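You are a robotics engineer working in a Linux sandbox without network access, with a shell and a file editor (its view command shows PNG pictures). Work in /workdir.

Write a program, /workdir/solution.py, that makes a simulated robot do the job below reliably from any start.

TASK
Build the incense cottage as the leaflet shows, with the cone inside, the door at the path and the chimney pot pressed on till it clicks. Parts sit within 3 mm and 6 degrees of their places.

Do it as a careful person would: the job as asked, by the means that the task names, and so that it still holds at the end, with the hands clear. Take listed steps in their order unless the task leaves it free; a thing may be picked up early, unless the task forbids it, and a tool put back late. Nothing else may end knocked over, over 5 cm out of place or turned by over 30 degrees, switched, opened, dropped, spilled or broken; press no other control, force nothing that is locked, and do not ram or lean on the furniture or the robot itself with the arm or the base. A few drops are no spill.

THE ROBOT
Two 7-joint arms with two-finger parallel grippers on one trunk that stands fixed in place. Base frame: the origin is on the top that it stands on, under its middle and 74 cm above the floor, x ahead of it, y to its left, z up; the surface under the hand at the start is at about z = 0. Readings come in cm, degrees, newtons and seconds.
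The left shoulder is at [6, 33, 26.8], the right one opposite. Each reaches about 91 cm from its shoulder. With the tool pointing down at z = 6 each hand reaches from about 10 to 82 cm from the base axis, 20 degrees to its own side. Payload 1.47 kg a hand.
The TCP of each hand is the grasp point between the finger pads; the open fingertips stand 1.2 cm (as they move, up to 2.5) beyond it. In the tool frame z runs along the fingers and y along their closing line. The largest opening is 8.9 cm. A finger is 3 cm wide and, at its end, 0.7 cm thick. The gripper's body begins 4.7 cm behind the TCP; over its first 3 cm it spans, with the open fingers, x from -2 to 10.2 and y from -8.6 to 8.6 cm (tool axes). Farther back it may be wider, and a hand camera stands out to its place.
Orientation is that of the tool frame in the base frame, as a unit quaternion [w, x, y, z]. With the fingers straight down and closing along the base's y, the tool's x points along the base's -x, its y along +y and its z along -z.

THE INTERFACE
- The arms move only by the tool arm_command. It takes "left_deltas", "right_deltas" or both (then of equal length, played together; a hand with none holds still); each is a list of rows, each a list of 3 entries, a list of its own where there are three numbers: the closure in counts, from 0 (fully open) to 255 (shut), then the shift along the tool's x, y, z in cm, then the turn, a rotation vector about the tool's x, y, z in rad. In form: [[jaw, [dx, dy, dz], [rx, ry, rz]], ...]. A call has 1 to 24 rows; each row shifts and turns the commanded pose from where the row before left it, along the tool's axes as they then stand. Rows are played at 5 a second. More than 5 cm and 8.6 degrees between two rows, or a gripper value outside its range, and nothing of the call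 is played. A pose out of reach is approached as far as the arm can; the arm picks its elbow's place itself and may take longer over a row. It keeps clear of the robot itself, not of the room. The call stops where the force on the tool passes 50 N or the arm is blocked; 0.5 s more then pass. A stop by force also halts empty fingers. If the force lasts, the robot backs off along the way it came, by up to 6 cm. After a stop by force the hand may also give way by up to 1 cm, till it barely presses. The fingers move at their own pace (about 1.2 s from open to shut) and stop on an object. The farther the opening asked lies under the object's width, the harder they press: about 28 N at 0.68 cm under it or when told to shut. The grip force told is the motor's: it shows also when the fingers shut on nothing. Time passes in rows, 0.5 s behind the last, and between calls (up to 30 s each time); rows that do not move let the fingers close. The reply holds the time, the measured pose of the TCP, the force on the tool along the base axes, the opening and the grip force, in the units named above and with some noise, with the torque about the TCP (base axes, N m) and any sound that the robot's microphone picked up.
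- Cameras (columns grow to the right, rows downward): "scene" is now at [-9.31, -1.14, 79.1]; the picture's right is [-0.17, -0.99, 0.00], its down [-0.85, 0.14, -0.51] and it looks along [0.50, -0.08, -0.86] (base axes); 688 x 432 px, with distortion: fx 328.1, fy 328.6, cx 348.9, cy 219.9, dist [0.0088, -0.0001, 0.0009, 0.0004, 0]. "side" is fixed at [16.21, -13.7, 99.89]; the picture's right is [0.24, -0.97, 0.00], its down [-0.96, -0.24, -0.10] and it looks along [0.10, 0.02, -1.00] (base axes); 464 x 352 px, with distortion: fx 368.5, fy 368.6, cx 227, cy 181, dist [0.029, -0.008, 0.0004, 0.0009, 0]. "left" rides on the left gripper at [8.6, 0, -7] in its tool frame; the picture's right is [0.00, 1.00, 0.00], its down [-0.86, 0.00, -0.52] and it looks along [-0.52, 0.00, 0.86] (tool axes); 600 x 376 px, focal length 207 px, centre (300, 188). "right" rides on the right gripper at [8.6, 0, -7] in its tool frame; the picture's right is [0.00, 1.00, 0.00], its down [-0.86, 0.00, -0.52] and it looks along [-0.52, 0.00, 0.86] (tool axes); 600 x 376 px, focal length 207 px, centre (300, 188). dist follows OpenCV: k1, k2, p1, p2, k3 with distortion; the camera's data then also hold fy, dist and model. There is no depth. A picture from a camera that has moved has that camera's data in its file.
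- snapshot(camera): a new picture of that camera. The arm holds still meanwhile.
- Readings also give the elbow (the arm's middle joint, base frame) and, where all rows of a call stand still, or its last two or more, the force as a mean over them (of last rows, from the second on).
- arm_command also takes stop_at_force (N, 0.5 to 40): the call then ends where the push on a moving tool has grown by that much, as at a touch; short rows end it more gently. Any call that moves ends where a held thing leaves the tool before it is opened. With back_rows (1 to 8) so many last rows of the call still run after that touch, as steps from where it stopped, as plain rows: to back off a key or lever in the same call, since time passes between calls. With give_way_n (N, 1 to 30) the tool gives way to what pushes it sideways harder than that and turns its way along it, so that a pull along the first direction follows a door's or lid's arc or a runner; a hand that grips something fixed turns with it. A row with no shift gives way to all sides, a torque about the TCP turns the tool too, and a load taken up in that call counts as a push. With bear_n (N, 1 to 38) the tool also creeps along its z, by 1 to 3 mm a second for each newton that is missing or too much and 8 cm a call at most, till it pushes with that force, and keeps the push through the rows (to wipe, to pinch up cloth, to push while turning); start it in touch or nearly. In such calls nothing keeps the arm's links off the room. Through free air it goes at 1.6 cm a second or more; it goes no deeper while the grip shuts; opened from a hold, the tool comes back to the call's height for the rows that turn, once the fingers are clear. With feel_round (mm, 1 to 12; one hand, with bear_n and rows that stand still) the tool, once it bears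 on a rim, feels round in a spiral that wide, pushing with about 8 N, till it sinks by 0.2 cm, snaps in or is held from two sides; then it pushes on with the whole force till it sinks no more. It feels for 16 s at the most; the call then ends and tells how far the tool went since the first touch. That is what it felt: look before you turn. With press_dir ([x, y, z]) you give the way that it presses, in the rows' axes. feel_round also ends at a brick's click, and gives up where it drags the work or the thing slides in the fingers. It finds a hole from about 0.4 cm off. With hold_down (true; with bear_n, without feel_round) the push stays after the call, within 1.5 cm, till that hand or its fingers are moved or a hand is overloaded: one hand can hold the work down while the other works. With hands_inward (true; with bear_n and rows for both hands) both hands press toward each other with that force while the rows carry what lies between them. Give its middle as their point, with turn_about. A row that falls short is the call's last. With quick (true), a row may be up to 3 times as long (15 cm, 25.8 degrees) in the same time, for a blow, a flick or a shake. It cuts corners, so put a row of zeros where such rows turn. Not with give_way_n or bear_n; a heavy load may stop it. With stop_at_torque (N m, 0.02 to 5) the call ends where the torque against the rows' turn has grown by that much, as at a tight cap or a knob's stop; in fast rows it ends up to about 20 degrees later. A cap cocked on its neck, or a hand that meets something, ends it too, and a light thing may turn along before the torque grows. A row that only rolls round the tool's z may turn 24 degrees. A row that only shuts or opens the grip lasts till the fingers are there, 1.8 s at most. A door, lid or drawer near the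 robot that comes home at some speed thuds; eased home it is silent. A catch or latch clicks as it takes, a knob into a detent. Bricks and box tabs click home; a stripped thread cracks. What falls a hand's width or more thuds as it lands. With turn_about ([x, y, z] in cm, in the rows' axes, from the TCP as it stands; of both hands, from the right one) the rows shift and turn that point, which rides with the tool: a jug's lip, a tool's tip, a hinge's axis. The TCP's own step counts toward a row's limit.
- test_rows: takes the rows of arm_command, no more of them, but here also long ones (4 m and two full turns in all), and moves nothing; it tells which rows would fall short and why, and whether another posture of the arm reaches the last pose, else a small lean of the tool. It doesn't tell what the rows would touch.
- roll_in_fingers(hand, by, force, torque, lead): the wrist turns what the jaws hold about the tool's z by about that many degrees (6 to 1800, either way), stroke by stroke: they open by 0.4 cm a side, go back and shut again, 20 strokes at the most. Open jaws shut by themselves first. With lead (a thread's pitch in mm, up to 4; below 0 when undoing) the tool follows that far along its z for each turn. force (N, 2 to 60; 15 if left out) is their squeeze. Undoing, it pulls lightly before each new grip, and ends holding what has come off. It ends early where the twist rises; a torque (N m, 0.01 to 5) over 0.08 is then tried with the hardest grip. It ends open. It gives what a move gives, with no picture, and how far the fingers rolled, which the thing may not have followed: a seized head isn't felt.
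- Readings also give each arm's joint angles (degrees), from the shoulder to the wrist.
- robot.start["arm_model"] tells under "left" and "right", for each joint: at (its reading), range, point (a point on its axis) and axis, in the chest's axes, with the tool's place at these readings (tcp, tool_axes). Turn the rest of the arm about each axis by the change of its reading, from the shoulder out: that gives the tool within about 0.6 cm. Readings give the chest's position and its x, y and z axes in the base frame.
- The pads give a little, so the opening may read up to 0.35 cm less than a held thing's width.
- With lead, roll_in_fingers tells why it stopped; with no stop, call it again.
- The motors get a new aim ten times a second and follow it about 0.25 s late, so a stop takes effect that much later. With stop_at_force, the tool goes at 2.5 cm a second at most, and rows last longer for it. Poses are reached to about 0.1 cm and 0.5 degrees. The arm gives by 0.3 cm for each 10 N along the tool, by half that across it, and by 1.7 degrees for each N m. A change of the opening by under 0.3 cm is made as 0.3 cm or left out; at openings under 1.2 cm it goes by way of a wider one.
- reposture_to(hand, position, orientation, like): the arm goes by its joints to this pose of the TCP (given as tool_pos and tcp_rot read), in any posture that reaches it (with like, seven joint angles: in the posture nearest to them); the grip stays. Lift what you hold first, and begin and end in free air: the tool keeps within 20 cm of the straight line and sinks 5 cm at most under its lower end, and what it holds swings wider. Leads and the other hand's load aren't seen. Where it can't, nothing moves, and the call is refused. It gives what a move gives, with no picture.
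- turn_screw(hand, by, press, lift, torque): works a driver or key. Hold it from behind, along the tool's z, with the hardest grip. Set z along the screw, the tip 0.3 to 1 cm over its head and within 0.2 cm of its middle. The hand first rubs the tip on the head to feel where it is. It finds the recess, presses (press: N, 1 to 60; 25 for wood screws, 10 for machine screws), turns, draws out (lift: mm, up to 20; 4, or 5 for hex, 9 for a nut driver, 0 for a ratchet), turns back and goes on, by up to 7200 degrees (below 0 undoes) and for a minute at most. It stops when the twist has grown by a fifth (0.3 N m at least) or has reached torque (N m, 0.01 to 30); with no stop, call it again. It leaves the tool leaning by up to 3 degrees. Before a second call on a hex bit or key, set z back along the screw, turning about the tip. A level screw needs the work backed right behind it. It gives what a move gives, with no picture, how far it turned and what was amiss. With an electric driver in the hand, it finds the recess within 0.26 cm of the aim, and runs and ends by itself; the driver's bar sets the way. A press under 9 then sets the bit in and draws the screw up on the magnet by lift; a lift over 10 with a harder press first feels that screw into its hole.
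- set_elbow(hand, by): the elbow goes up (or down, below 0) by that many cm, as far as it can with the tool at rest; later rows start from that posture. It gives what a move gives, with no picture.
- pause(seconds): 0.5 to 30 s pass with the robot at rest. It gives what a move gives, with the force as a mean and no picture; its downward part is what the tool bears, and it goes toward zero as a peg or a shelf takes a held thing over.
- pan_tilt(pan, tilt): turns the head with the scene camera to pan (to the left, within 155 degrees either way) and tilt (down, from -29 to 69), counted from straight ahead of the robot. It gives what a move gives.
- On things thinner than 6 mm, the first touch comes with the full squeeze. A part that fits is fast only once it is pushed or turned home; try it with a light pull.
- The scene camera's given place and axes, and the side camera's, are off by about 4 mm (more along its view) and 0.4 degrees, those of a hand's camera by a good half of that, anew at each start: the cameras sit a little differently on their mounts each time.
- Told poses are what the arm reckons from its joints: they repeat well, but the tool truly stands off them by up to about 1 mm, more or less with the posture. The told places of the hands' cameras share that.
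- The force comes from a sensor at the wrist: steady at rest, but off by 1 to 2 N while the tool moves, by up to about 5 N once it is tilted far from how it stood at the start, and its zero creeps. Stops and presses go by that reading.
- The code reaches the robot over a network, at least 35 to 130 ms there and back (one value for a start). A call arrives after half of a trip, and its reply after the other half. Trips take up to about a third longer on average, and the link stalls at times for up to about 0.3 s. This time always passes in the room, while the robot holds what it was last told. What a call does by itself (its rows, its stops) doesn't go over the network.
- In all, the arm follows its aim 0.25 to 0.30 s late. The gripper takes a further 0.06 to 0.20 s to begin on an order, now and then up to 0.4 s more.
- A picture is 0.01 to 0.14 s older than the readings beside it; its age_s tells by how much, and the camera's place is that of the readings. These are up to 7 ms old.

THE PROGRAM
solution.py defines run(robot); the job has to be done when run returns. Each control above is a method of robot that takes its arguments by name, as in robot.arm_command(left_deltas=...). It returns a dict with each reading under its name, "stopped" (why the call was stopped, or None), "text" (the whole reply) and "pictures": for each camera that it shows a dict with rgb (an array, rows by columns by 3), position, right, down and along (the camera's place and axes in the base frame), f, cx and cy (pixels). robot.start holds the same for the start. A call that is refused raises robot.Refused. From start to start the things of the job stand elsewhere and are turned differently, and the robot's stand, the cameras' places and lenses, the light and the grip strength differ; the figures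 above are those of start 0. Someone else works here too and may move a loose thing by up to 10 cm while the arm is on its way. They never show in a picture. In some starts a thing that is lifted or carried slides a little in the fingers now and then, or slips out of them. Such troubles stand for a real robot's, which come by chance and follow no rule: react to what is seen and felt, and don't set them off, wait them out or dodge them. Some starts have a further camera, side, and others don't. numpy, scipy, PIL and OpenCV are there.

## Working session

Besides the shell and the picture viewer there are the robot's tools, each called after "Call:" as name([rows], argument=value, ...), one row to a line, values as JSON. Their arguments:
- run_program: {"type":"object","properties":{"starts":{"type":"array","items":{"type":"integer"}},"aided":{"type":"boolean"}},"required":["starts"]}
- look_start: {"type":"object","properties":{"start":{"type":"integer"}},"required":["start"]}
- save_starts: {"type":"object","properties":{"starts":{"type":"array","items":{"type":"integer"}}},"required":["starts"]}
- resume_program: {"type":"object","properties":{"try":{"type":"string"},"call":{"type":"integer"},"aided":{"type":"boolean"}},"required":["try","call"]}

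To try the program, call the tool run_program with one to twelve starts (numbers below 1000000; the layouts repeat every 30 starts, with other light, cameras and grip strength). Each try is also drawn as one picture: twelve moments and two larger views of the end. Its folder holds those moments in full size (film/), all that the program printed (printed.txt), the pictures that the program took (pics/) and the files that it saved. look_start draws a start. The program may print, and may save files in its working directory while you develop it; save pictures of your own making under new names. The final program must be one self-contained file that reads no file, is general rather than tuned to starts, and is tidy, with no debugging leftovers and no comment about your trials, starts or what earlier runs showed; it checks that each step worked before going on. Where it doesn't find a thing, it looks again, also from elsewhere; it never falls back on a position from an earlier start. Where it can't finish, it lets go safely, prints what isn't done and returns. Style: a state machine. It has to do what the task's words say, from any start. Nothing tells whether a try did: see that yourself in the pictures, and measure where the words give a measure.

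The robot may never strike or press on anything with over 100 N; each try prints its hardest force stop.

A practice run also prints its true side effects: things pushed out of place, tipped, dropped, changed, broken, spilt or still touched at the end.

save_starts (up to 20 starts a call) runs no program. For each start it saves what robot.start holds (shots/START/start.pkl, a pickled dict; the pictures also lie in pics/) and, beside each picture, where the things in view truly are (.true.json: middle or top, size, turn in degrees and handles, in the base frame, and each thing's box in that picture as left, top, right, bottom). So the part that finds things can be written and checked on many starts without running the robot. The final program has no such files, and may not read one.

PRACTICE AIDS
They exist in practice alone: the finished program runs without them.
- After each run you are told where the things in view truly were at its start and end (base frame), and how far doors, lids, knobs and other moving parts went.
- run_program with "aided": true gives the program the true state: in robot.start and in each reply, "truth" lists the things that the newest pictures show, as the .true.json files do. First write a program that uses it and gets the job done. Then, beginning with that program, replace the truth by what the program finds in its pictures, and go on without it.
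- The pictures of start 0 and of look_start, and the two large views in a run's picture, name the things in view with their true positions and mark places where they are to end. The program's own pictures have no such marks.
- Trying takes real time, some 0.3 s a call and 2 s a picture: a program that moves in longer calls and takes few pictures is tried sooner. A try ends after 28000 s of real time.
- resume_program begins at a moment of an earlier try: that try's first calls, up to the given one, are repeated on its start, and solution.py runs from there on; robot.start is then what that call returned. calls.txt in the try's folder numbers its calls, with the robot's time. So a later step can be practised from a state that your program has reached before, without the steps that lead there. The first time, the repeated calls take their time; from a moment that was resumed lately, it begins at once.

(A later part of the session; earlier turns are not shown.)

```bash
cd /workdir && cat src/d_motion.py src/e_bench.py
```

```text
# -------------------------------------------------------------------- moving

DOWN = np.diag([-1.0, 1.0, -1.0])
STILL = [0.0, 0.0, 0.0]
WRIST = 24.7


def pointing_down(yaw):
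    return rot(Z, yaw) @ DOWN


def yaw_and_lean(at):
    """Split a tool's orientation into a yaw and, after it, a lean about a level axis (a rotation vector)."""
    axis = np.cross(-Z, at[:3, 2])
    lean = unit(axis) * np.radians(between(-Z, at[:3, 2]))
    return yaw_of(Rotation.from_rotvec(-lean).as_matrix() @ at[:3, :3] @ DOWN), lean


def blend(a, b, share):
    turn = Rotation.from_rotvec(share * rotvec(a[:3, :3].T @ b[:3, :3])).as_matrix()
    return pose(a[:3, 3] + share * (b[:3, 3] - a[:3, 3]), a[:3, :3] @ turn)


def at_height(at, z):
    return shifted(at, (z - at[2, 3]) * Z)


def raised(at, by):
    return shifted(at, by * Z)


def descent(goal, height):
    return [raised(goal, z) for z in np.linspace(height, 0, 5)[1:]]


def thin_way(poses):
    return [poses[k] for k in np.unique(np.linspace(0, len(poses) - 1, 8).round().astype(int))]


class Link:
    """The robot, its latest readings, and the sounds that it has heard."""

    def __init__(self, robot):
        self.robot, self.readings = robot, robot.start
        self.heard = []

    def call(self, control, **arguments):
        self.readings = getattr(self.robot, control)(**arguments)
        self.heard += re.findall("[a-z]+", str(self.readings.get("heard") or ""))
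        return self.readings


class Arm:
    """One arm with its hand and camera. aim is the pose that it was last told."""

    def __init__(self, link, name):
        self.link, self.name = link, name
        self.side = 1 if name == "left" else -1
        self.shoulder = np.array([6.0, 33.0 * self.side, 26.8])
        self.camera = Camera()
        self.aim = self.tool
        self.jaw = 0
        self.settled = False

    def reading(self, what):
        return self.link.readings[f"{self.name}_{what}"]

    @property
    def tool(self):
        w, x, y, z = self.reading("tcp_rot")
        return pose(self.reading("tool_pos"), Rotation.from_quat([x, y, z, w]).as_matrix())

    @property
    def opening(self):
        return self.reading("opening")

    @property
    def force(self):
        return np.array(self.reading("ft_force"))

    def rows(self, start, poses, step, turn):
        """Rows that lead from start through the poses, none longer than step and turn."""
        rows = []
        for goal in poses:
            distance, angle = apart(start, goal)
            count = max(1, int(np.ceil(max(distance / step, angle / turn) - 1e-6)))
            way = [blend(start, goal, k / count) for k in range(count + 1)]
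            for a, b in zip(way, way[1:]):
                move = inverse(a) @ b
                rows.append([self.jaw, move[:3, 3].tolist(), rotvec(move[:3, :3]).tolist()])
            start = goal
        return rows

    def play(self, rows, **options):
        return self.link.call("arm_command", **{self.name + "_deltas": rows}, **options)

    def follow(self, poses, step=3.0, turn=8.0, settle=False, **options):
        """Move through the poses. Gives why the move was stopped, or None."""
        rows = self.rows(self.aim, poses, step, turn) + [[self.jaw, STILL, STILL]] * (2 if settle else 0)
        for k in range(0, len(rows), 24):
            stopped = self.play(rows[k:k + 24], **options)["stopped"]
            if stopped:
                self.aim, self.settled = self.tool, False
                return stopped
        self.aim, self.settled = poses[-1], settle
        distance, angle = apart(self.aim, self.tool)
        if distance > 0.8 + 0.06 * norm(self.force) or angle > 6:
            log("SHORT", round(distance, 2), round(angle, 1))
            self.aim = self.tool
            return "fell short"
        if settle and distance < 0.4 and angle < 2:
            self.aim = blend(self.aim, self.tool, 0.6)
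        return None

    def set_opening(self, opening):
        self.jaw = int(np.clip(round(255 * (1 - opening / FULL_OPENING)), 0, 255))
        self.play([[self.jaw, STILL, STILL]])

    def look(self):
        if not self.settled:
            self.link.call("pause", seconds=0.5)
            self.settled = True
        data = self.link.robot.snapshot(camera=self.name)["pictures"][self.name]
        return Picture(data, self.camera, self.tool, self.opening)

    def polar(self, at):
        """A tool pose seen from the shoulder: bearing, radius and height of the wrist, roll, and lean.

        Roll is the tool's yaw less the bearing; the last joint allows it from about 0 to 360.
        """
        yaw, lean = yaw_and_lean(at)
        wrist = at[:3, 3] - WRIST * at[:3, 2] - self.shoulder
        bearing = np.degrees(np.arctan2(wrist[1], wrist[0]))
        return np.array([bearing, norm(wrist[:2]), at[2, 3], (yaw - bearing) % 360, *lean])

    def arc(self, start, goal, from_here=True):
        """Poses from start to goal that swing round the shoulder and keep the last joint within its range."""
        a, b = self.polar(start), self.polar(goal)
        if from_here:
            a[3] -= 360 * round((a[3] - 180 - self.side * self.reading("joint angles")[6]) / 360)
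        turn = abs(b[0] + b[3] - a[0] - a[3]) + np.degrees(norm(b[4:] - a[4:]))
        count = int(max(apart(start, goal)[0] / 2.7, turn / 7.5)) + 1
        poses = []
        for k in range(1, count + 1):
            bearing, radius, z, roll, *lean = a + (b - a) * k / count
            axes = Rotation.from_rotvec(lean).as_matrix() @ pointing_down(bearing + roll)
            poses.append(at_height(pose(self.shoulder + radius * rot(Z, bearing)[:, 0] + WRIST * axes[:, 2], axes), z))
        return poses

    def strain(self, at):
        """A cost for how near a pose is to the ends of the arm's reach or of the last joint's range."""
        stretch = norm(at[:3, 3] - WRIST * at[:3, 2] - self.shoulder)
        radius = norm((at[:3, 3] - self.shoulder)[:2])
        off_middle = abs(self.polar(at)[3] - (185 if self.side > 0 else 170))
        return ((max(0, stretch - 64) ** 2 + max(0, 28 - stretch) ** 2) / 12 + max(0, 15 - radius) ** 2 / 3
                + max(0, off_middle - 125) ** 2 / 150)

    def reaches(self, poses):
        """Whether the arm can follow these poses from where it is."""
        rows = self.rows(self.aim, poses, 100, 100)
        try:
            return "fall short" not in self.link.robot.test_rows(**{self.name + "_deltas": rows})["text"]
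        except self.link.robot.Refused:
            return False


# ----------------------------------------------------------------- the bench

ROUND = 10


class Thing:
    """A thing on the bench. It looks the same after a turn by period.

    at is its pose, where that is known; else last is where it was when it went missing.
    """

    def __init__(self, name, shape, period, at=None):
        self.name, self.shape, self.period, self.at, self.last = name, shape, period, at, None

    @property
    def upright(self):
        return between(self.at[:3, 2], Z) < 1e-1

    def spins(self, step=None):
        return [flat(0, 0, 0, yaw) for yaw in range(0, 360, step or self.period)]

    def rests(self):
        """The poses in which it may be found standing, at x = y = 0."""
        return [flat(0, 0, RACK_TOP if self.shape in TABS else 0, yaw) for yaw in range(0, min(self.period, 180), 10)]

    def tumbles(self):
        """Poses of all kinds, with its middle over x = y = 0, in which it may have come to rest after a fall."""
        turns = [rot(Z, yaw) @ rot(X, lean) @ rot(Y if self.shape in TABS else Z, spin)
                 for lean in (20, 45, 70, 90) + ((0,) if self.shape in TABS else (0, 120, 150, 180))
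                 for yaw in range(0, 360, 20 if lean % 180 or self.period > ROUND else 360)
                 for spin in range(0, 360 if self.shape in TABS else self.period, 45)]
        return [pose(z * Z - turn @ self.shape.middle, turn) for turn in turns for z in np.arange(0.5, 15, 1.0)
                if z + ((self.shape.corners - self.shape.middle) @ turn[2]).min() > -1.0]

    def flips(self):
        """Turns about its middle after which its outline is much the same."""
        turns = [rot(Y, angle) for angle in (90, 180, 270) if self.shape in (CUP, POT, *OPENINGS)]
        turns += [rot(X, angle) for angle in (90, 270) if self.shape in (CUP, POT)]
        return [pose()] + [pose(self.shape.middle, turn) @ pose(-self.shape.middle) for turn in turns]


class Seat:
    """A place for a part on a host. The part comes down to it from the height clear, a little aside."""

    def __init__(self, host, local, clear=2.3, aside=(0, 0, 0)):
        self.host, self.local, self.clear, self.aside = host, local, clear, np.array(aside, float)

    @property
    def at(self):
        return self.host.at @ self.local


class Part(Thing):
    """A part with its seat in the cottage. It is gripped across width, the fingertips at the height tips."""

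    def __init__(self, name, shape, period, seat, width, tips):
        super().__init__(name, shape, period)
        self.seat, self.width, self.tips = seat, width, tips
        self.placed = False


TABLE = Shape(None, [box(-100, 100, -100, 100, -5, 0)], step=50)
LEAFLET = Shape(None, [plate([(0, 0), (12, 26.5), (20, 26.5), (20, 0)], 140)], step=6)
UNKNOWN = Shape(None, [box(-30, 30, 0, 40, 0, 12)], step=6)
POLE = Shape(None, [turned((8, 0), (8, 19)), box(-12, 3, -3, 3, 0, 60)], step=4)
COLUMN = Shape(None, [turned((6.4, 0), (6.4, 1.5)), turned((5.2, 0), (5.2, 30))], step=3)
ROBOT = [(POLE, pose()), (COLUMN, pose((6, 33, 0))), (COLUMN, pose((6, -33, 0)))]
FOUND, STILL_THERE = 0.6, 0.45
SEATED = 0.3


def judge(pictures, shape, guesses, others, sigma, frame=None):
    """Fit a shape from each of the guesses; gives the best evidence (0 if nothing is seen), and that pose."""
    fits = [fit(pictures, shape, guess, others, sigma, frame) for guess in guesses]
    return max(((evidence(pictures, shape, at, others) or 0, at) for at in fits), key=first, default=(0, None))


class Bench:
    """What is known of the things on the bench. The parts are listed in the leaflet's order."""

    def __init__(self):
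        self.table = Thing("table", TABLE, 360, pose())
        self.base = base = Thing("base", BASE, 360)
        self.racks = [Thing("rack", shape, 360) for shape in RACKS]
        self.leaflet_foot = None
        x, y = HOUSE

        def on_base(name, shape, u, v, yaw, tips=3.9, **approach):
            return Part(name, shape, 180, Seat(base, flat(u, v, BASE_TOP, yaw), **approach), THICK, tips)

        cup = Part("burner cup", CUP, ROUND, Seat(base, flat(x, y, BASE_TOP - 0.9, 0)), 2.76, 1.1)
        roof = Part("roof", ROOF, 180, Seat(base, flat(x, y, BASE_TOP + WALL_HEIGHT - 0.6, 0)), 2.6, 4.5)
        self.parts = [
            cup,
            Part("incense cone", CONE, ROUND, Seat(cup, flat(0, 0, 1.5, 0)), 1.4, 0.95),
            on_base("two-window wall", WINDOW_WALL, x, y + 3.55, 0),
            on_base("outer end wall", END_WALL, x - 4.75, y, 90, clear=8.6, aside=0.3 * Y),
            on_base("inner end wall", END_WALL, x + 4.75, y, 90, clear=8.6, aside=-0.3 * Y),
            on_base("door wall", DOOR_WALL, x, y - 3.55, 0, clear=8.6),
            roof,
            Part("chimney pot", POT, ROUND, Seat(roof, flat(0, 0, 6.4, 0)), 2.4, 0.5),
            on_base("short fir", SHORT_FIR, 7.6, -2.5, 0, tips=2.6),
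            on_base("tall fir", TALL_FIR, 6.8, 4.0, 0, tips=4.4)]
        self.things = [base, *self.racks, *self.parts]

    def known(self, *but):
        """Shape and pose of each thing whose pose is known, but for some."""
        return [(thing.shape, thing.at) for thing in self.things if thing.at is not None and thing not in but]

    def leaflet(self):
        return [(LEAFLET, pose((self.leaflet_foot, 0, 0)))] if self.leaflet_foot else []

    def obstacles(self, *but):
        missing = [thing for thing in self.things if thing.at is None and thing.last is not None and thing not in but]
        return self.known(*but) + [(thing.shape, thing.last) for thing in missing] + self.leaflet()

    def unknown(self):
        """The stretches of bench on both sides of the kit, where other things may stand."""
        ys = [y for shape, at in self.known() for y in carry(at, shape.corners)[:, 1]] or [0]
        return [(UNKNOWN, flat(30, max(ys) + 2, 0, 0)), (UNKNOWN, flat(30, min(ys) - 2, 0, 180))]

    def move(self, thing, at):
        """Note a thing's new pose, or None; the parts that are built onto it go along."""
        thing.at, thing.last = at, thing.last if thing.at is None else thing.at
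        for part in self.parts:
            if part.placed and part.seat.host is thing:
                self.move(part, None if at is None else part.seat.at)

    def refit(self, thing, pictures):
        """Look for a thing near its last pose. Gives whether it is there, or None if that place is not in view.

        Heights are measured only where the pictures can tell them: of a wide thing, or from several places.
        """
        others = self.known(thing)
        if evidence(pictures, thing.shape, thing.at, others) is None:
            return None
        sigma = ANYHOW if not thing.upright else UPRIGHT if thing is self.base or len(pictures) > 1 else STANDING
        score, at = judge(pictures, thing.shape, [thing.at], others, sigma)
        log("refit", thing.name, round(score, 2), (at[:3, 3] - thing.at[:3, 3]).round(2), round(apart(at, thing.at)[1], 1))
        if score > STILL_THERE:
            self.move(thing, at)
        return score > STILL_THERE

    def search(self, thing, pictures):
        alike = [known for known in self.known(thing) if known[0].colour == thing.shape.colour]
        return Search(pictures, thing.shape, alike + self.leaflet())

    def area(self):
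        return (-4, (self.leaflet_foot or 64) + 1), (-62, 38)

    def is_free(self, thing, at):
        """Whether no known thing is in the way of this pose."""
        points = carry(at, thing.shape.middle + 0.7 * (thin_out(thing.shape.skin, 60) - thing.shape.middle))
        return all((shape.depth(carry(inverse(other), points)) < 0.1).mean() < 0.35 for shape, other in self.known(thing))

    def find(self, thing, pictures):
        """Search for a thing that stands. Other missing parts of its colour that turn up are noted too."""
        rivals = [thing] if thing is self.base else [p for p in self.parts if p.shape.colour == thing.shape.colour]
        for guess in self.search(thing, pictures).poses(thing.rests(), self.area(), STANDING, 3 + len(rivals)):
            missing = {other.shape: other for other in reversed(rivals) if other.at is None}
            if missing and self.is_free(thing, guess):
                guesses = [guess @ spin for spin in thing.spins(180)] if thing.period == 360 else [guess]
                score, at, shape = max(((*judge(pictures, shape, guesses, self.known(), UPRIGHT), shape)
                                        for shape in missing), key=first)
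                log("candidate", thing.name, round(score, 2), at[:3, 3].round(1))
                if score > FOUND:
                    self.move(missing[shape], at)

    def find_fallen(self, part, pictures):
        """Search for a part that may lie in any way: near its last pose, if it has one."""
        area = self.area() if part.at is None else [(v - 2.5, v + 2.5) for v in carry(part.at, part.shape.middle)[:2]]
        guesses = self.search(part, pictures).poses(part.tumbles(), area, ANYHOW, 8)[:4]
        guesses = [guess @ flip for guess in guesses + [part.at] * (part.at is not None)
                   for flip in part.flips() if self.is_free(part, guess)]
        score, at = judge(pictures, part.shape, guesses, self.known(part), ANYHOW)
        log("fallen", part.name, round(score, 2), at is not None and (carry(at, part.shape.middle).round(1), round(between(at[:3, 2], Z))))
        self.move(part, at if score > FOUND else None)

    def check_seat(self, part, pictures):
        """Whether a part is in its seat. If it is not, its pose is measured anew, or forgotten."""
        goal, others = part.seat.at, self.known(part)
        seated = judge(pictures, part.shape, [goal], others, IN_SEAT)[0]
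        guesses = [goal @ pose(0.5 * Z, rot(Y, lean)) for lean in (-15, 0, 15)] + [goal]
        score, at = judge(pictures, part.shape, guesses, others, ANYHOW)
        distance = norm(carry(at, part.shape.middle) - carry(goal, part.shape.middle))
        close = distance < SEATED and between(at[:3, 2], Z) < 5
        part.placed = seated > STILL_THERE and (close or seated > score - 0.08)
        log("seat" if part.placed else "UNSEATED", part.name, round(seated, 2), round(score, 2), round(distance, 2), round(between(at[:3, 2], Z), 1))
        self.move(part, goal if part.placed else at if score > STILL_THERE else None)
        return part.placed

    def sort_walls(self, walls, pictures):
        """Tell these walls apart by their faces: of the poses found, each gets the one that matches best."""
        places = [wall.at for wall in walls if wall.at is not None]
        matches = [face_match(pictures, at, [known for known in self.known() if known[1] is not at]) for at in places]
        log("faces", [np.round(list(m.values()), 2) for m in matches])
        order = max(itertools.permutations(walls, len(places)),
                    key=lambda order: sum(match[wall.shape] for wall, match in zip(order, matches)))
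        for wall in walls:
            wall.at = places[order.index(wall)] if wall in order else None
        for wall in order:
            self.refit(wall, pictures)

    def find_rack(self, rack, pictures):
        """A rack is sought under the plates that stand in it."""
        guesses = [flat(*part.at[:2, 3], 0, yaw_of(part.at)) @ spin @ pose(-y * Y)
                   for part in self.parts if part.shape in TABS and part.at is not None and part.upright and not part.placed
                   for y, length in RACKS[rack.shape] if 0 < length - TABS[part.shape] < 0.3 for spin in part.spins()]
        votes = [sum(distance < 1 and angle < 20 for distance, angle in (apart(a, b) for b in guesses)) for a in guesses]
        score, at = judge(pictures, rack.shape, [g for g, v in zip(guesses, votes) if v == max(votes)], self.known(), UPRIGHT)
        log("rack", votes, round(score, 2))
        if score > STILL_THERE:
            rack.at = at

    def update(self, pictures, held=None):
        """Check all things against the pictures, and search for those that are missing."""
        for thing in self.things:
            if thing.at is not None and thing is not held and self.refit(thing, pictures) is False:
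                self.move(thing, None)
        if self.base.at is None:
            self.find(self.base, pictures)
        missing = [part for part in self.parts if part.at is None and part is not held and self.base.at is not None]
        for part in missing:
            part.placed = False
            if part.at is None:
                self.find(part, pictures)
        self.sort_walls([part for part in missing if part.shape in OPENINGS], pictures)
        for rack in self.racks:
            if rack.at is None:
                self.find_rack(rack, pictures)

    def find_leaflet(self, pictures):
        """The leaflet's foot is where the bench turns pale, beyond the base."""
        xs = np.arange(carry(self.base.at, BASE.corners)[:, 0].max() + 2, 70, 0.25)
        points = np.array([[(x, self.base.at[1, 3] + y, 0) for y in range(-12, 13)] for x in xs])
        pale, seen = 0, 0
        for picture in pictures:
            pixels = picture.project(points)
            pale = pale + (picture.at(picture.colour("pale"), pixels) * picture.shows(pixels)).sum(axis=1)
            seen = seen + picture.shows(pixels).sum(axis=1)
        beyond = np.flatnonzero(pale > 0.4 * seen + 1)
        self.leaflet_foot = xs[beyond[0]] if len(beyond) else xs[-1]
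```

```bash
cd /workdir && cat src/f_plan.py dev/footer.py build.sh
```

```text
# ------------------------------------------------------------------ planning

ROOMY = 2.0
PAD = 3.0

# Where a lying part can be gripped: across what width, at what height of it, and its half thickness there.
EDGE_HOLDS = {WINDOW_WALL: [(8.4, 4.3, 0.45)], DOOR_WALL: [(8.4, 4.3, 0.45)], END_WALL: [(8.0, 4.3, 0.45)],
              TALL_FIR: [(3.6, 2.95, 0.45), (2.55, 5.9, 0.45)], SHORT_FIR: [(2.8, 1.95, 0.45), (2.0, 3.9, 0.45)],
              CUP: [(2.76, 0, 1.3)], CONE: [(1.3, 0, 0.55)], POT: [(2.35, 0, 1.1)], ROOF: [(2.6, 6.2, 1.0)]}


def gap(shape, at, other, other_at):
    """About how far two things are apart, up to ROOMY."""
    least = ROOMY
    if norm(carry(at, shape.middle) - carry(other_at, other.middle)) < shape.radius + other.radius + ROOMY:
        for a, b, a_in_b in ((shape, other, inverse(other_at) @ at), (other, shape, inverse(at) @ other_at)):
            points = carry(a_in_b, a.skin)
            near = ((points > b.corners.min(axis=0) - ROOMY) & (points < b.corners.max(axis=0) + ROOMY)).all(axis=1)
            least = b.depth(points[near]).min(initial=least)
    return least


class Grasp:
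    """A way to hold a part: the tool's pose in the part's frame, and the opening with which it comes and goes.

    The tool is tilted about its closing line; the pads' front edges cross the part's axis at a height, and that
    far from their lower corner. A righting grasp takes a lying part with the pads' other corner, to stand it up.
    """

    def __init__(self, part, spin, tilt, width, height, from_corner, righting=False):
        self.width, self.righting = width, righting
        self.opening = min(FULL_OPENING, width + (1.6 if part.period == ROUND else 2.0))
        axes = spin[:3, :3] @ DOWN @ rot(Y, tilt)
        tip = np.array([-np.sign(axes[2, 0]) * (PAD / 2 - from_corner), 0, tip_reach(width)])
        self.tool = pose(height * Z - axes @ tip, axes)


def plain_grasps(part):
    for tilt in (0, 15, -15, 30, -30, 45, -45):
        slope = abs(np.sin(np.radians(tilt)))
        from_corner = min(PAD / 2, 0.2 / max(slope, 0.01))
        for spin in part.spins({ROUND: 20, 180: 90 if part.shape is ROOF else 180}[part.period]):
            yield Grasp(part, spin, tilt, part.width, part.tips + from_corner * slope, from_corner)


def righting_grasps(part):
    if part.period == ROUND and abs(part.at[2, 2]) > 0.95:
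        level = range(0, 180, 20)
    elif part.period == ROUND:
        level = [yaw_of(pose(turn=np.outer(part.at[2, :3], X)))]
    else:
        level = [90] if part.shape in TABS else [0, 90]
    for (width, height, half), angle in itertools.product(EDGE_HOLDS[part.shape], (22, 30, 37, 45, 53, 60, 68)):
        sin, cos = np.sin(np.radians(angle)), np.cos(np.radians(angle))
        beyond = min(PAD / 2, (half - 0.12) / cos)
        for yaw, half_turn, sign in itertools.product(level, (0, 180), (1, -1)):
            yield Grasp(part, flat(0, 0, 0, yaw + half_turn), sign * angle, width,
                        max(height, PAD * sin + 0.15) - beyond * sin, PAD - beyond, True)


Plan = collections.namedtuple("Plan", "cost arm grasp seat spin")


class Planner:
    """Chooses hand, grasp and seat for a part, and ways that keep clear of the things on the bench."""

    def __init__(self, bench):
        self.bench = bench
        self.failed = []

    def crowding(self, tool, grasp, part, at):
        """A cost for how near the hand comes to other things; it may come close to those that the part touches."""
        shape, cost = hand(grasp.opening), 0
        if carry(tool, hand(grasp.width).corners)[:, 2].min() < -0.05:
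            return np.inf
        for other, other_at in self.bench.obstacles(part) + ROBOT:
            room = gap(shape, tool, other, other_at)
            if room < ROOMY:
                touched = gap(part.shape, at, other, other_at) < 0.15
                if room < (0.03 if touched else 0.25):
                    return np.inf
                cost += 0 if touched and other in (BASE, CUP, ROOF, *RACKS) else 2 * (ROOMY - room) ** 2
        return cost + sum(max(0, -gap(shape, tool, *zone)) for zone in self.bench.unknown())

    def way(self, arm, start, goal, opening, load=None, from_here=True):
        """Poses from start to goal: up, across at the least height that is clear, and down.

        A load is a part and the tool's pose in its frame.
        """
        moving = [(hand(opening), pose())] + ([(load[0].shape, inverse(load[1]))] if load else [])
        obstacles = self.bench.obstacles(*(load[:1] if load else ())) + self.bench.unknown() + [(TABLE, pose())]
        lowest = max(start[2, 3], goal[2, 3])
        for z in np.arange(lowest, max(lowest, 36) + 1, 1.5):
            across = [at_height(start, z)] + arm.arc(at_height(start, z), at_height(goal, z), from_here)
            if all(gap(shape, tool @ in_tool, *obstacle) > 1.2
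                   for tool in across for shape, in_tool in moving for obstacle in obstacles):
                break
        return across + [goal]

    def lifted_clear(self, tool, opening):
        """The tool's pose, raised till the hand is well clear of all things."""
        while any(gap(hand(opening), tool, *obstacle) < ROOMY for obstacle in self.bench.obstacles()):
            tool = shifted(tool, 1.5 * Z)
        return tool

    def stands(self, part):
        """Seats where a part can stand for a while: free slots in the racks, or free places on the table."""
        if part.shape in TABS:
            seats = [Seat(rack, pose((0, y, RACK_TOP))) for rack in self.bench.racks if rack.at is not None
                     for y, length in RACKS[rack.shape] if length > TABS[part.shape]]
            return [seat for seat in seats if all(gap(part.shape, seat.at, *other) > 1 for other in self.bench.known(part, seat.host))]
        return self.free_places(part, pose())

    def free_places(self, part, rest):
        """Seats on the table in this rest, well away from other things, the nearest first."""
        seats = [Seat(self.bench.table, shifted(rest, (x, y, 0))) for x in range(14, 50, 3) for y in range(-42, 16, 3)]
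        others = self.bench.obstacles(part) + self.bench.unknown() + ROBOT
        seats = [seat for seat in seats if all(shape.depth(carry(inverse(at), seat.at[:3, 3] + Z)) > part.shape.radius + 2.5
                                               for shape, at in others)]
        return sorted(seats, key=lambda seat: norm(seat.at[:3, 3] - part.at[:3, 3]))

    def best_end(self, arm, part, grasp, seats):
        """The cheapest way to set the part down with this grasp, or None."""
        def spins(seat):
            if seat.host is not self.bench.table:
                return part.spins(20 if part.period == ROUND else None)
            return [inverse(seat.local) @ pose(seat.local[:3, 3], rot(Z, yaw) @ seat.local[:3, :3]) for yaw in range(0, 360, 30)]

        ends = sorted((Plan(arm.strain(seat.at @ spin @ grasp.tool), arm, grasp, seat, spin)
                       for seat in seats for spin in spins(seat)), key=first)
        best = None
        for end in ends:
            if best and (best.cost < end.cost + 0.5 or end.cost > 2):
                break
            at = end.seat.at @ end.spin
            cost = end.cost + self.crowding(at @ grasp.tool, grasp, part, at)
            if cost < (best.cost if best else np.inf):
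                best = end._replace(cost=cost)
        return best

    def pick_cost(self, arm, grasp, tool):
        """A cost for the arm's strain, the tool's lean, and likeness to grasps that have failed."""
        misses = [apart(tool, other) for other_arm, other in self.failed if other_arm is arm]
        return (arm.strain(tool) + (between(tool[:3, 2], -Z) / (25 if grasp.righting else 12)) ** 2
                + 10 * sum(distance < 2 and angle < 25 for distance, angle in misses))

    def plans(self, arm, part, grasps, seats, limit=np.inf):
        """The cheapest plans with which this arm brings the part to one of the seats."""
        picks = [(self.pick_cost(arm, grasp, tool), grasp, tool)
                 for grasp in grasps for tool in [part.at @ grasp.tool] if tool[2, 2] < -0.25]
        plans = []
        for cost, grasp, tool in sorted(picks, key=first):
            if cost > (plans[9].cost if len(plans) >= 10 else limit):
                break
            cost += self.crowding(tool, grasp, part, part.at)
            end = cost < np.inf and self.best_end(arm, part, grasp, seats)
            if end:
                plans = sorted(plans + [end._replace(cost=cost + end.cost)], key=first)
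        return plans[:10]

    def choices(self, arms, working, part):
        """Plans for a part: straight to its seat, or else to a place where it stands and can be gripped anew."""
        def best_first(grasps, seats):
            plans = [plan for arm in arms for plan in self.plans(arm, part, grasps, seats, 35)]
            return sorted(plans, key=lambda plan: plan.cost + (0 if plan.arm is working else 4))

        yield from best_first([*plain_grasps(part)], [part.seat])
        yield from best_first([*plain_grasps(part), *righting_grasps(part)], self.stands(part)[:12])


# ---- development only
import pickle as _pickle, time as _time, traceback as _tb, base64 as _b64
_REC, _CK, _B, _LOG, _NOTE = [], [], [None], [], []
_EL = {}
def log(*a):
    line = " ".join(str(x) for x in a); _LOG.append("    " + line)
    if line[:3].isupper(): _NOTE.append("%d:%s" % (len(_CK) - 1, line[:44]))
def _show(at): return '(%.2f %.2f %.2f yaw %.1f tilt %.1f)'%(*at[:3,3],yaw_of(at),between(at[:3,2],Z))
class _Robot:
    def __init__(s, robot): s.r, s.n, s.start, s.Refused = robot, 0, robot.start, robot.Refused
    def __getattr__(s, name):
        def call(**a):
            s.n += 1
            r = s.last = getattr(s.r, name)(**a)
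            for h in ("left", "right"):
                if h + "_elbow" in r and r[h + "_elbow"][2] < _EL.get(h, 99): _EL[h] = r[h + "_elbow"][2]
            if r.get("heard"): log("heard", r["heard"]); _NOTE.append(str(r["heard"]))
            st = r.get("stopped")
            if st and "as much as" not in st: log("STOP", st.split("):")[-1][:90])
            return r
        return call
_look = Arm.look
def _look2(self):
    p = _look(self); b = _B[0]; r = self.link.robot.last; data = dict(r["pictures"][self.name]); data["rgb"] = np.asarray(data["rgb"], np.uint8)
    _REC.append(dict(data=data, tool=self.tool, opening=self.opening, arm=self.name, state=b.state_name, part=b.part and b.part.name, ck=len(_CK) - 1,
                     correction=self.camera.correction.copy(), grey=self.camera.grey.copy(), calibrated=self.camera.calibrated, truth=r.get("truth"),
                     in_hand=b.in_hand, things=[(t.name, None if t.at is None else t.at.copy(), getattr(t, "placed", None)) for t in b.bench.things]))
    key = b.part and {"outer end wall": "end wall", "inner end wall": "end wall", "roof": "cottage roof"}.get(b.part.name, b.part.name)
    tr = sorted([t for t in (r.get("truth") or []) if t["name"] == key], key=lambda t: norm(np.array(t["centre"]) - self.tool[:3, 3]))
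    log("picture", len(_REC) - 1, *[(t["centre"], t["yaw"], t["tilt"], "in tool", carry(inverse(self.tool), t["centre"]).round(2).tolist()) for t in tr[:1]])
    return p
Arm.look = _look2
def _save(b):
    T = b.bench.things + [b.bench.table]
    return dict(call=b.link.robot.n, state=b.state_name, things=[(None if t.at is None else t.at.tolist(), getattr(t, "placed", None)) for t in b.bench.things], foot=b.bench.leaflet_foot and float(b.bench.leaflet_foot),
                arms=[(a.aim.tolist(), a.jaw, a.camera.correction.tolist(), a.camera.grey.tolist(), a.camera.calibrated) for a in b.arms], arm=b.arms.index(b.arm),
                part=b.part and T.index(b.part), grasp=b.grasp and {k: np.asarray(v).tolist() for k, v in b.grasp.__dict__.items()},
                seat=b.seat and (b.part is not None and b.seat is b.part.seat, T.index(b.seat.host), b.seat.local.tolist()),
                spin=None if b.spin is None else b.spin.tolist(), in_hand=None if b.in_hand is None else b.in_hand.tolist(), gripped=None if b.gripped is None else b.gripped.tolist(), holding=bool(b.holding))
def _restore(b, c):
    A = lambda v: None if v is None else np.array(v); T = b.bench.things + [b.bench.table]
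    for t, (at, placed) in zip(T, c["things"]):
        t.at = A(at)
        if placed is not None: t.placed = placed
    b.bench.leaflet_foot = c["foot"]
    for a, (aim, a.jaw, co, gr, a.camera.calibrated) in zip(b.arms, c["arms"]): a.aim, a.camera.correction, a.camera.grey = A(aim), A(co), A(gr)
    b.arm = b.arms[c["arm"]]; b.part = c["part"] and T[c["part"]]; b.spin, b.in_hand, b.holding = A(c["spin"]), A(c["in_hand"]), c["holding"]; b.gripped = A(c["gripped"])
    if c["grasp"]: b.grasp = Grasp.__new__(Grasp); b.grasp.__dict__.update(c["grasp"], tool=A(c["grasp"]["tool"]))
    if c["seat"]: b.seat = b.part.seat if c["seat"][0] else Seat(T[c["seat"][1]], A(c["seat"][2]))
    b.link.robot.n = c["call"]
    return getattr(b, c["state"])
RESUME, HOOK = None, None
def run(robot):
    robot = _Robot(robot)
    if RESUME: robot.start = robot.pause(seconds=0.5)
    b = _B[0] = Builder(robot); t0 = _time.time()
    state = _restore(b, RESUME) if RESUME else b.make_room
    robot.n += bool(RESUME)
    trace = []
    try:
        while state:
            b.state_name = getattr(state, "__name__", None) or state.func.__name__
            _CK.append(_save(b))
            _LOG.append("#%d %.0fs/%.0f/%.0f %s %s %s" % (len(_CK) - 1, b.link.readings["time_s"], _time.time() - t0, _time.process_time(), b.state_name, b.part and b.part.name, b.arm.name))
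            if b.state_name in ("survey", "settle", "retry", "examine", "change_hands", "lost") and b.part: _NOTE.append("%d:%s %s" % (len(_CK) - 1, b.state_name, b.part.name[:9]))
            state = HOOK(b, state) if HOOK else state()
            if b.state_name == "survey":
                for t in b.bench.things:
                    if not getattr(t, "placed", False): log("   ", t.name, None if t.at is None else _show(t.at))
    except Exception:
        print("CRASH", _tb.format_exc()[-900:])
    finally:
        print("; ".join(_NOTE)[:900], _EL, "| cpu %.0f real %.0f" % (_time.process_time(), _time.time() - t0))
        open("log.txt", "w").write("\n".join(_LOG) + "\n")
        _pickle.dump(_REC, open("rec.pkl", "wb")); _pickle.dump(_CK, open("ck.pkl", "wb"))
#!/bin/sh
cd /workdir && cat src/*.py > solution.py && if [ "$1" != final ]; then cat dev/footer.py $1 >> solution.py; fi && python3 -c "import ast;ast.parse(open('solution.py').read())"
```

```bash
cd /workdir && head -c 29000 src/g_task.py
```

```text
# ------------------------------------------------------------------- the job

HIGH = 33.0

# How a held part may be off, along the pads, across them and upward.
SLID = (0.003, 0.1, 0.5, 0.001, 0.001, 0.01)
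SWUNG = (0.04, 0.1, 0.5, 0.003, 0.15, 0.01)

# Where a part is tried next when it meets a rim, along the pads and across them.
OFFSETS = [(0, 0), (0.15, 0), (-0.15, 0), (0, 0.15), (0, -0.15), (0.32, 0), (-0.32, 0), (0.5, 0), (-0.5, 0)]


class Builder:
    """The state machine. Each state is a method that does one step, checks it, and gives the next state."""

    def __init__(self, robot):
        self.link = Link(robot)
        self.arms = [Arm(self.link, "right"), Arm(self.link, "left")]
        self.bench = Bench()
        self.planner = Planner(self.bench)
        self.pictures = []
        self.part = self.grasp = self.seat = self.spin = self.gripped = self.in_hand = None
        self.holding = False
        self.tries = collections.Counter()

    def run(self):
        state = self.make_room
        while state:
            state = state()

    # ---- helpers

    def again(self, step, limit):
        """Count a try of this step for the present part; gives whether it is still allowed."""
        self.tries[self.part, step] += 1
        return self.tries[self.part, step] <= limit

    def way_to(self, goal):
        load = (self.part, self.in_hand) if self.holding else None
        return self.planner.way(self.arm, self.arm.aim, goal, self.arm.opening, load)

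    def travel(self, goal):
        """Gives whether the hand got there."""
        stopped = self.arm.follow(self.way_to(goal), settle=True)
        distance, angle = apart(self.arm.tool, goal)
        if stopped or distance > 0.6 or angle > 3:
            log("TRAVEL FAILED", stopped, distance, angle)
            self.arm.aim = self.arm.tool
            return False
        return True

    def park(self, arm):
        start = at_height(arm.aim, max(HIGH, arm.aim[2, 3]))
        goal = pose((24, 64 * arm.side, HIGH), pointing_down(180 + 60 * arm.side))
        arm.follow([start] + arm.arc(start, goal))

    def views_round(self, point, height, rolls=(50, 135, 220, 305)):
        """Tool poses for a look down at a point, from several sides."""
        x, y, _ = point - self.arm.shoulder
        turns = [pointing_down(np.degrees(np.arctan2(y, x)) + roll)
                 for roll in sorted(rolls, reverse=self.arm.polar(self.arm.aim)[3] > 180)]
        views = [at_height(pose(point - 3 * turn[:, 0], turn), height) for turn in turns]
        return [self.planner.lifted_clear(view, self.arm.opening) for view in views]

    @staticmethod
    def high_views():
        return [pose((x, y, HIGH), pointing_down(yaw)) for x, y, yaw in
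                ((40, -12, 180), (36, -38, 150), (34, 8, 220), (34, -22, 100), (34, -2, 270))]

    def look_from(self, views):
        """Pictures from those of the views that the arm can take up."""
        for view in views:
            if self.arm.reaches(thin_way(self.way_to(view))) and self.travel(view):
                picture = self.arm.look()
                if self.holding:
                    picture.cover(self.part.shape, picture.tool @ inverse(self.in_hand), 15)
                yield picture

    def rise(self, at):
        """How far over its grasp the fingers are clear of the part at this pose."""
        tips = carry(at @ self.grasp.tool, hand(self.grasp.opening, False).corners)[:, 2].min()
        return carry(at, self.part.shape.corners)[:, 2].max() - tips + 2.5

    def hover(self):
        return max(7, self.rise(self.part.at))

    def measure(self, pictures):
        """Fit the part anew. Gives how far it is from where it was thought, or None if it is not there."""
        part, before = self.part, self.part.at
        if not self.bench.refit(part, pictures):
            return None
        if part.period == ROUND:
            part.at = pose(part.at[:3, 3], turn_onto(before[:3, 2], part.at[:3, 2]) @ before[:3, :3])
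        return apart(before, part.at)[0]

    def still_holds(self):
        self.holding = self.arm.opening > self.grasp.width - 0.55
        return self.holding

    def place(self):
        """The tool's pose with the held part in its seat."""
        return self.seat.at @ self.spin @ self.in_hand

    def pads(self):
        """A frame where the pads grip, with axes along them, across them, and upward."""
        tool = self.arm.tool
        across = unit(tool[:3, 1] * (1, 1, 0))
        return pose(carry(tool, (tip_reach(self.arm.opening) - 0.8) * Z), np.column_stack([np.cross(across, Z), across, Z]))

    # ---- states: getting to know the bench

    def make_room(self):
        """Lift both hands, and put the idle one aside."""
        for arm in self.arms:
            arm.follow([at_height(arm.aim, max(HIGH, arm.aim[2, 3]))])
        self.park(self.arms[1])
        return self.find_base

    def find_base(self):
        """Look down on the bench, from one place after another, till the base shows."""
        base = self.bench.base
        for picture in self.look_from(self.high_views()):
            self.bench.move(base, None)
            self.bench.find(base, [picture])
            if base.at is not None:
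                return self.calibrate
        return self.give_up("the base was not found")

    def calibrate(self):
        """Look at the base from four sides, to learn how the working hand's camera sits."""
        arm, base = self.arm, self.bench.base
        pictures = list(self.look_from(self.views_round(base.at[:3, 3], 17)))
        others = self.bench.known(base)
        if len(pictures) > 2:
            at = calibrate(arm.camera, pictures, base.at, others)
            score = min(evidence([picture], BASE, at, others) or 0 for picture in pictures)
            log("calibrated", arm.name, arm.camera.correction.round(3), arm.camera.grey.round(), round(score, 2))
            if score > FOUND:
                self.bench.move(base, at)
                self.pictures = pictures
                return self.choose if self.part else self.survey
        arm.camera = Camera()
        return self.find_base if self.again("calibrate", 3) else self.give_up("the camera could not be calibrated")

    def survey(self):
        """Look over the bench and bring what is known up to date; look from more places while a thing is missing."""
        bench, pictures, held = self.bench, self.pictures, self.part if self.holding else None
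        rounds = [self.high_views()[:3], self.high_views()[3:]]
        if held:
            held.at = held.last = None
        else:
            rounds.append(self.views_round(self.arm.tool[:3, 3], 24))
            self.arm.follow([at_height(self.arm.aim, max(24, self.arm.aim[2, 3]))])
            self.arm.set_opening(FULL_OPENING)
        for views in rounds:
            pictures += self.look_from(views)
            if not pictures:
                continue
            if bench.leaflet_foot is None:
                bench.find_leaflet(pictures)
            bench.update(pictures, held)
            for part in bench.parts:
                if part.at is None and part is not held and bench.base.at is not None and self.part:
                    bench.find_fallen(part, pictures)
            if all(thing.at is not None or thing is held for thing in [bench.base, *bench.parts]):
                break
        self.pictures = []
        if bench.base.at is None:
            return self.give_up("the base was not found")
        return self.carry if held else self.choose

    # ---- states: fetching a part

    def choose(self):
        """Take up the next part in the leaflet's order."""
        self.part = next((part for part in self.bench.parts if not part.placed), None)
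        if self.part is None:
            return self.inspect
        if not self.again("choose", 16):
            return self.give_up(f"the {self.part.name} could not be put in place")
        if self.part.at is None:
            return self.survey if self.again("survey", 2) else self.give_up(f"the {self.part.name} was not found")
        return self.plan if self.part.upright else self.examine

    def examine(self):
        """Look at a part that has fallen from close by, to learn just how it lies."""
        part = self.part
        middle = carry(part.at, part.shape.middle)
        pictures = list(self.look_from(self.views_round(middle, middle[2] + 12)))
        if pictures:
            self.bench.find_fallen(part, pictures)
        self.pictures = pictures
        return self.survey if part.at is None else self.plan

    def plan(self):
        """Choose a hand, a grasp and a seat such that the arm reaches both where the part is and where it goes."""
        part = self.part
        for cost, arm, self.grasp, self.seat, self.spin in self.planner.choices(self.arms, self.arm, part):
            if arm is not self.arm:
                if self.again("change", 4):
                    log("other arm", round(cost, 1))
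                    return self.change_hands
                continue
            pick, place = part.at @ self.grasp.tool, self.seat.at @ self.spin @ self.grasp.tool
            over, load = raised(pick, self.hover()), (part, self.grasp.tool)
            there = self.planner.way(arm, arm.aim, over, self.grasp.opening)
            back = self.planner.way(arm, over, raised(place, self.seat.clear), self.grasp.width, load, False)
            ok = arm.reaches(thin_way(there) + descent(pick, self.hover()) + thin_way(back) + [place])
            log("option", arm.name, round(cost, 1), self.seat.host.name, "tilts", round(between(pick[:3, 2], -Z)), round(between(place[:3, 2], -Z)), "rolls", arm.polar(pick)[3].round(), arm.polar(place)[3].round(), ok)
            if ok:
                return self.approach
            self.planner.failed.append((arm, pick))
        return self.give_up(f"no hand reaches the {part.name}")

    def change_hands(self):
        """Put the working hand aside and go on with the other."""
        self.park(self.arm)
        self.arm, self.pictures = self.arms[1 - self.arms.index(self.arm)], []
        return self.choose if self.arm.camera.calibrated else self.calibrate

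    def approach(self):
        """Hover over the part and measure it from there."""
        part, arm = self.part, self.arm
        pick = part.at @ self.grasp.tool
        if not (self.travel(raised(pick, self.hover())) and arm.reaches(descent(pick, self.hover()))):
            log("NO DESCENT")
            self.planner.failed.append((arm, pick))
            return self.choose
        arm.set_opening(self.grasp.opening)
        self.pictures = ([] if part.upright else self.pictures) + [arm.look()]
        moved = self.measure(self.pictures)
        if moved is None:
            self.bench.move(part, None)
            self.pictures = []
            return self.survey
        return self.take if moved < 0.6 else self.choose

    def take(self):
        """Go down round the part, measure it once more, grip it and lift it."""
        part, arm = self.part, self.arm
        pick = part.at @ self.grasp.tool
        over = raised(pick, self.rise(part.at))
        arm.follow([at_height(pick, arm.aim[2, 3]), raised(over, -1.5)], step=1.5)
        stopped = arm.follow([pick], step=0.4, settle=True, stop_at_force=6)
        moved = None if stopped else self.measure(self.pictures + [arm.look()])
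        self.pictures = []
        if moved is not None and moved < 0.5:
            pick = part.at @ self.grasp.tool
            if apart(pick, arm.tool)[0] > 0.12:
                arm.follow([pick], step=0.2, settle=True, stop_at_force=6)
            self.gripped = self.in_hand = inverse(part.at) @ arm.tool
            arm.set_opening(0)
            log("gripped", arm.opening, arm.reading("ft_force"), (inverse(self.in_hand) @ self.grasp.tool)[:3, 3].round(3))
            if -0.45 < arm.opening - self.grasp.width < 0.25:
                self.holding = True
                self.tries[part, "insert"] = 0
                arm.follow([raised(arm.aim, 1.5)], step=0.5)
                return self.carry
            arm.set_opening(self.grasp.opening)
        log("TAKE FAILED", stopped, moved)
        self.planner.failed.append((arm, pick))
        arm.follow([over])
        return self.survey

    def carry(self):
        """Bring the part to just over its seat."""
        if not self.still_holds():
            return self.lost
        arrived = self.seat.host.at is not None and self.travel(raised(self.place(), self.seat.clear))
        if not self.still_holds():
            return self.lost
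        if arrived:
            return self.align
        return self.survey if self.again("carry", 3) else self.give_up(f"the {self.part.name} could not be brought over")

    def lost(self):
        """The part has slipped out: let it come to rest, then look for it."""
        log("LOST", self.part.name, self.arm.tool[:3, 3])
        self.part.at = self.part.last = None
        self.link.call("pause", seconds=2)
        return self.survey

    # ---- states: fitting a part

    def align(self):
        """Measure the seat, and how the part sits in the fingers."""
        part, bench = self.part, self.bench
        picture = self.arm.look()
        part.at = picture.tool @ inverse(self.in_hand)
        hosts = [bench.base, self.seat.host] if self.seat is part.seat else [self.seat.host]
        if any(host is not bench.table and bench.refit(host, [picture]) is False for host in dict.fromkeys(hosts)):
            return self.survey if self.again("align", 3) else self.give_up(f"the seat of the {part.name} is not seen")
        pads = self.pads()
        slides = [raised(picture.tool @ inverse(self.gripped), -z) for z in (0, 0.35, 0.7, 1.1, 1.5)]
        swings = [nudged(at, pads, (0, 0, 0, 0, angle, 0)) for at in slides[::2] for angle in (-0.3, 0, 0.3)]
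        slid_score, slid = judge([picture], part.shape, slides, (), SLID, pads)
        swung_score, swung = judge([picture], part.shape, swings, (), SWUNG, pads)
        for score, held in (slid_score, slid), (swung_score, swung):
            log("in hand", round(score, 2), (pads[:3, :3].T @ (carry(held, part.shape.middle) - carry(slides[0], part.shape.middle))).round(2),
                np.degrees(pads[:3, :3].T @ rotvec(held[:3, :3] @ slides[0][:3, :3].T)).round(1))
        self.in_hand = inverse(swung if swung_score > slid_score + 0.15 else slid) @ picture.tool
        return self.insert

    def insert(self):
        """Lower the part till it touches, and feel whether it went in."""
        part, arm, seat = self.part, self.arm, self.seat
        place = shifted(self.place(), self.pads()[:3, :3] @ (*OFFSETS[self.tries[part, "insert"]], 0))
        beside = shifted(place, seat.at[:3, :3] @ seat.aside)
        self.link.heard.clear()
        arm.follow([raised(beside, seat.clear)], step=1, settle=True)
        stopped = (arm.follow([raised(beside, 1.6), raised(place, 1.6)], step=0.25, stop_at_force=4)
                   or arm.follow([raised(place, -0.7)], step=0.16, stop_at_force=8))
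        short = arm.tool[2, 3] - place[2, 3]
        log("insert", bool(stopped), "short", round(short, 2), (self.pads()[:3, :3].T @ (arm.tool[:3, 3] - place[:3, 3])).round(2), self.link.heard)
        if not self.still_holds():
            return self.lost
        if abs(short) < SEATED or seat.host is self.bench.table:
            return self.release
        return self.settle if short < 2 else self.retry

    def settle(self):
        """The part stopped high: it has slid in the fingers, or is caught. Let a plate find its way in, and look."""
        arm = self.arm
        loosen = self.part.shape in TABS and not self.grasp.righting
        if loosen:
            arm.set_opening(self.grasp.width + 0.4)
        goal = self.seat.at @ self.spin
        score, at = judge([arm.look()], self.part.shape, [raised(goal, z) for z in (0, 0.4, 0.85)],
                          self.bench.known(self.part), SLID, self.pads())
        log("over seat", round(score, 2), (self.pads()[:3, :3].T @ (at[:3, 3] - goal[:3, 3])).round(2))
        if score > STILL_THERE and apart(at, goal)[0] < SEATED:
            return self.release
        if loosen:
            arm.set_opening(0)
        return self.retry

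    def retry(self):
        """Lift the part off, to try a little aside."""
        self.arm.follow([at_height(self.arm.aim, self.place()[2, 3] + self.seat.clear)], step=1, settle=True)
        if not self.still_holds():
            return self.lost
        return self.align if self.again("insert", len(OFFSETS) - 1) else self.give_up(f"the {self.part.name} does not go in")

    def release(self):
        """Let go and draw back."""
        part, arm, seat = self.part, self.arm, self.seat
        arm.set_opening(self.grasp.opening)
        self.holding, part.at = False, seat.at @ self.spin
        arm.follow([raised(arm.aim, self.rise(part.at))], step=1.5, settle=True)
        return self.verify

    def verify(self):
        """Look at the part from two sides, to see that it stands in its seat."""
        part, arm, bench = self.part, self.arm, self.bench
        roll, middle = arm.polar(arm.aim)[3], carry(part.at, part.shape.middle)
        views = self.views_round(middle, middle[2] + 11, [roll + 70 * np.sign(180 - roll)])
        pictures = [arm.look(), *self.look_from(views)]
        if self.seat is not part.seat:
            return self.choose if bench.refit(part, pictures) else self.survey
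        bench.refit(bench.base, pictures)
        if bench.check_seat(part, pictures) and part.shape is POT and "snap" not in self.link.heard:
            return self.press
        return self.choose

    def press(self):
        """Press the pot on with the shut fingertips, harder and harder, till it clicks."""
        part, arm = self.part, self.arm
        top = pose(carry(part.at, (POT.corners[:, 2].max() + tip_reach(0)) * Z), pointing_down(yaw_and_lean(arm.aim)[0]))
        self.travel(raised(top, 2.5))
        arm.set_opening(0)
        arm.follow([raised(top, 0.7)], step=1, settle=True)
        self.link.heard.clear()
        idle = arm.force
        arm.follow([raised(top, -0.5)], step=0.12, stop_at_force=3)
        touch = arm.tool
        while not self.link.heard and (arm.force - idle)[2] < 40 and arm.aim[2, 3] > top[2, 3] - 3.5:
            drift = (arm.tool - touch)[:3, 3] * (1, 1, 0)
            stopped = arm.follow([shifted(arm.aim, -0.2 * Z - 0.7 * drift)], step=0.1)
            log("press", (arm.tool - top)[:3, 3].round(2), arm.force - idle, self.link.heard)
            if stopped:
                break
        clicked = "snap" in self.link.heard
        arm.follow([at_height(top, arm.aim[2, 3] + 1.5), raised(top, 3)], step=0.5, settle=True)
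        if clicked:
            return self.choose
        return self.press if self.again("press", 2) else self.give_up("the chimney pot did not click")

    # ---- states: the end

    def inspect(self):
        """Look at the cottage from two sides; a part that is not in its place is fitted anew."""
        bench = self.bench
        self.arm.follow([at_height(self.arm.aim, 24)])
        self.arm.set_opening(FULL_OPENING)
        pictures = list(self.look_from(self.views_round(bench.base.at[:3, 3], 24, (90, 180, 270))))
        if not pictures or not bench.refit(bench.base, pictures):
            return self.survey if self.again("inspect", 2) else self.give_up("the cottage could not be looked over")
        for part in bench.parts[2:]:
            if part.placed and part.at is not None and evidence(pictures, part.shape, part.at, bench.known(part)) is not None:
                bench.check_seat(part, pictures)
        return self.finish if all(part.placed for part in bench.parts) else self.choose

    def give_up(self, why):
        """Set down what is held, and say what is left undone."""
        arm = self.arm
        if self.holding:
            self.part.at = arm.tool @ inverse(self.in_hand)
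            for seat in self.planner.free_places(self.part, pose(turn=self.part.at[:3, :3]))[:10]:
                over = raised(seat.at @ self.in_hand, self.part.shape.radius + 1)
                if arm.reaches(thin_way(self.way_to(over))) and self.travel(over):
                    break
            arm.follow([at_height(arm.aim, 0)], step=0.4, stop_at_force=5)
            arm.set_opening(self.grasp.opening)
        left = [part.name for part in self.bench.parts if not part.placed]
        print(f"Not done: {why}." + (f" Not in place: {', '.join(left)}." if left else ""))
        return self.finish

    def finish(self):
        self.arm.follow([at_height(self.arm.aim, max(HIGH, self.arm.aim[2, 3]))])
        return None


def run(robot):
    Builder(robot).run()
```

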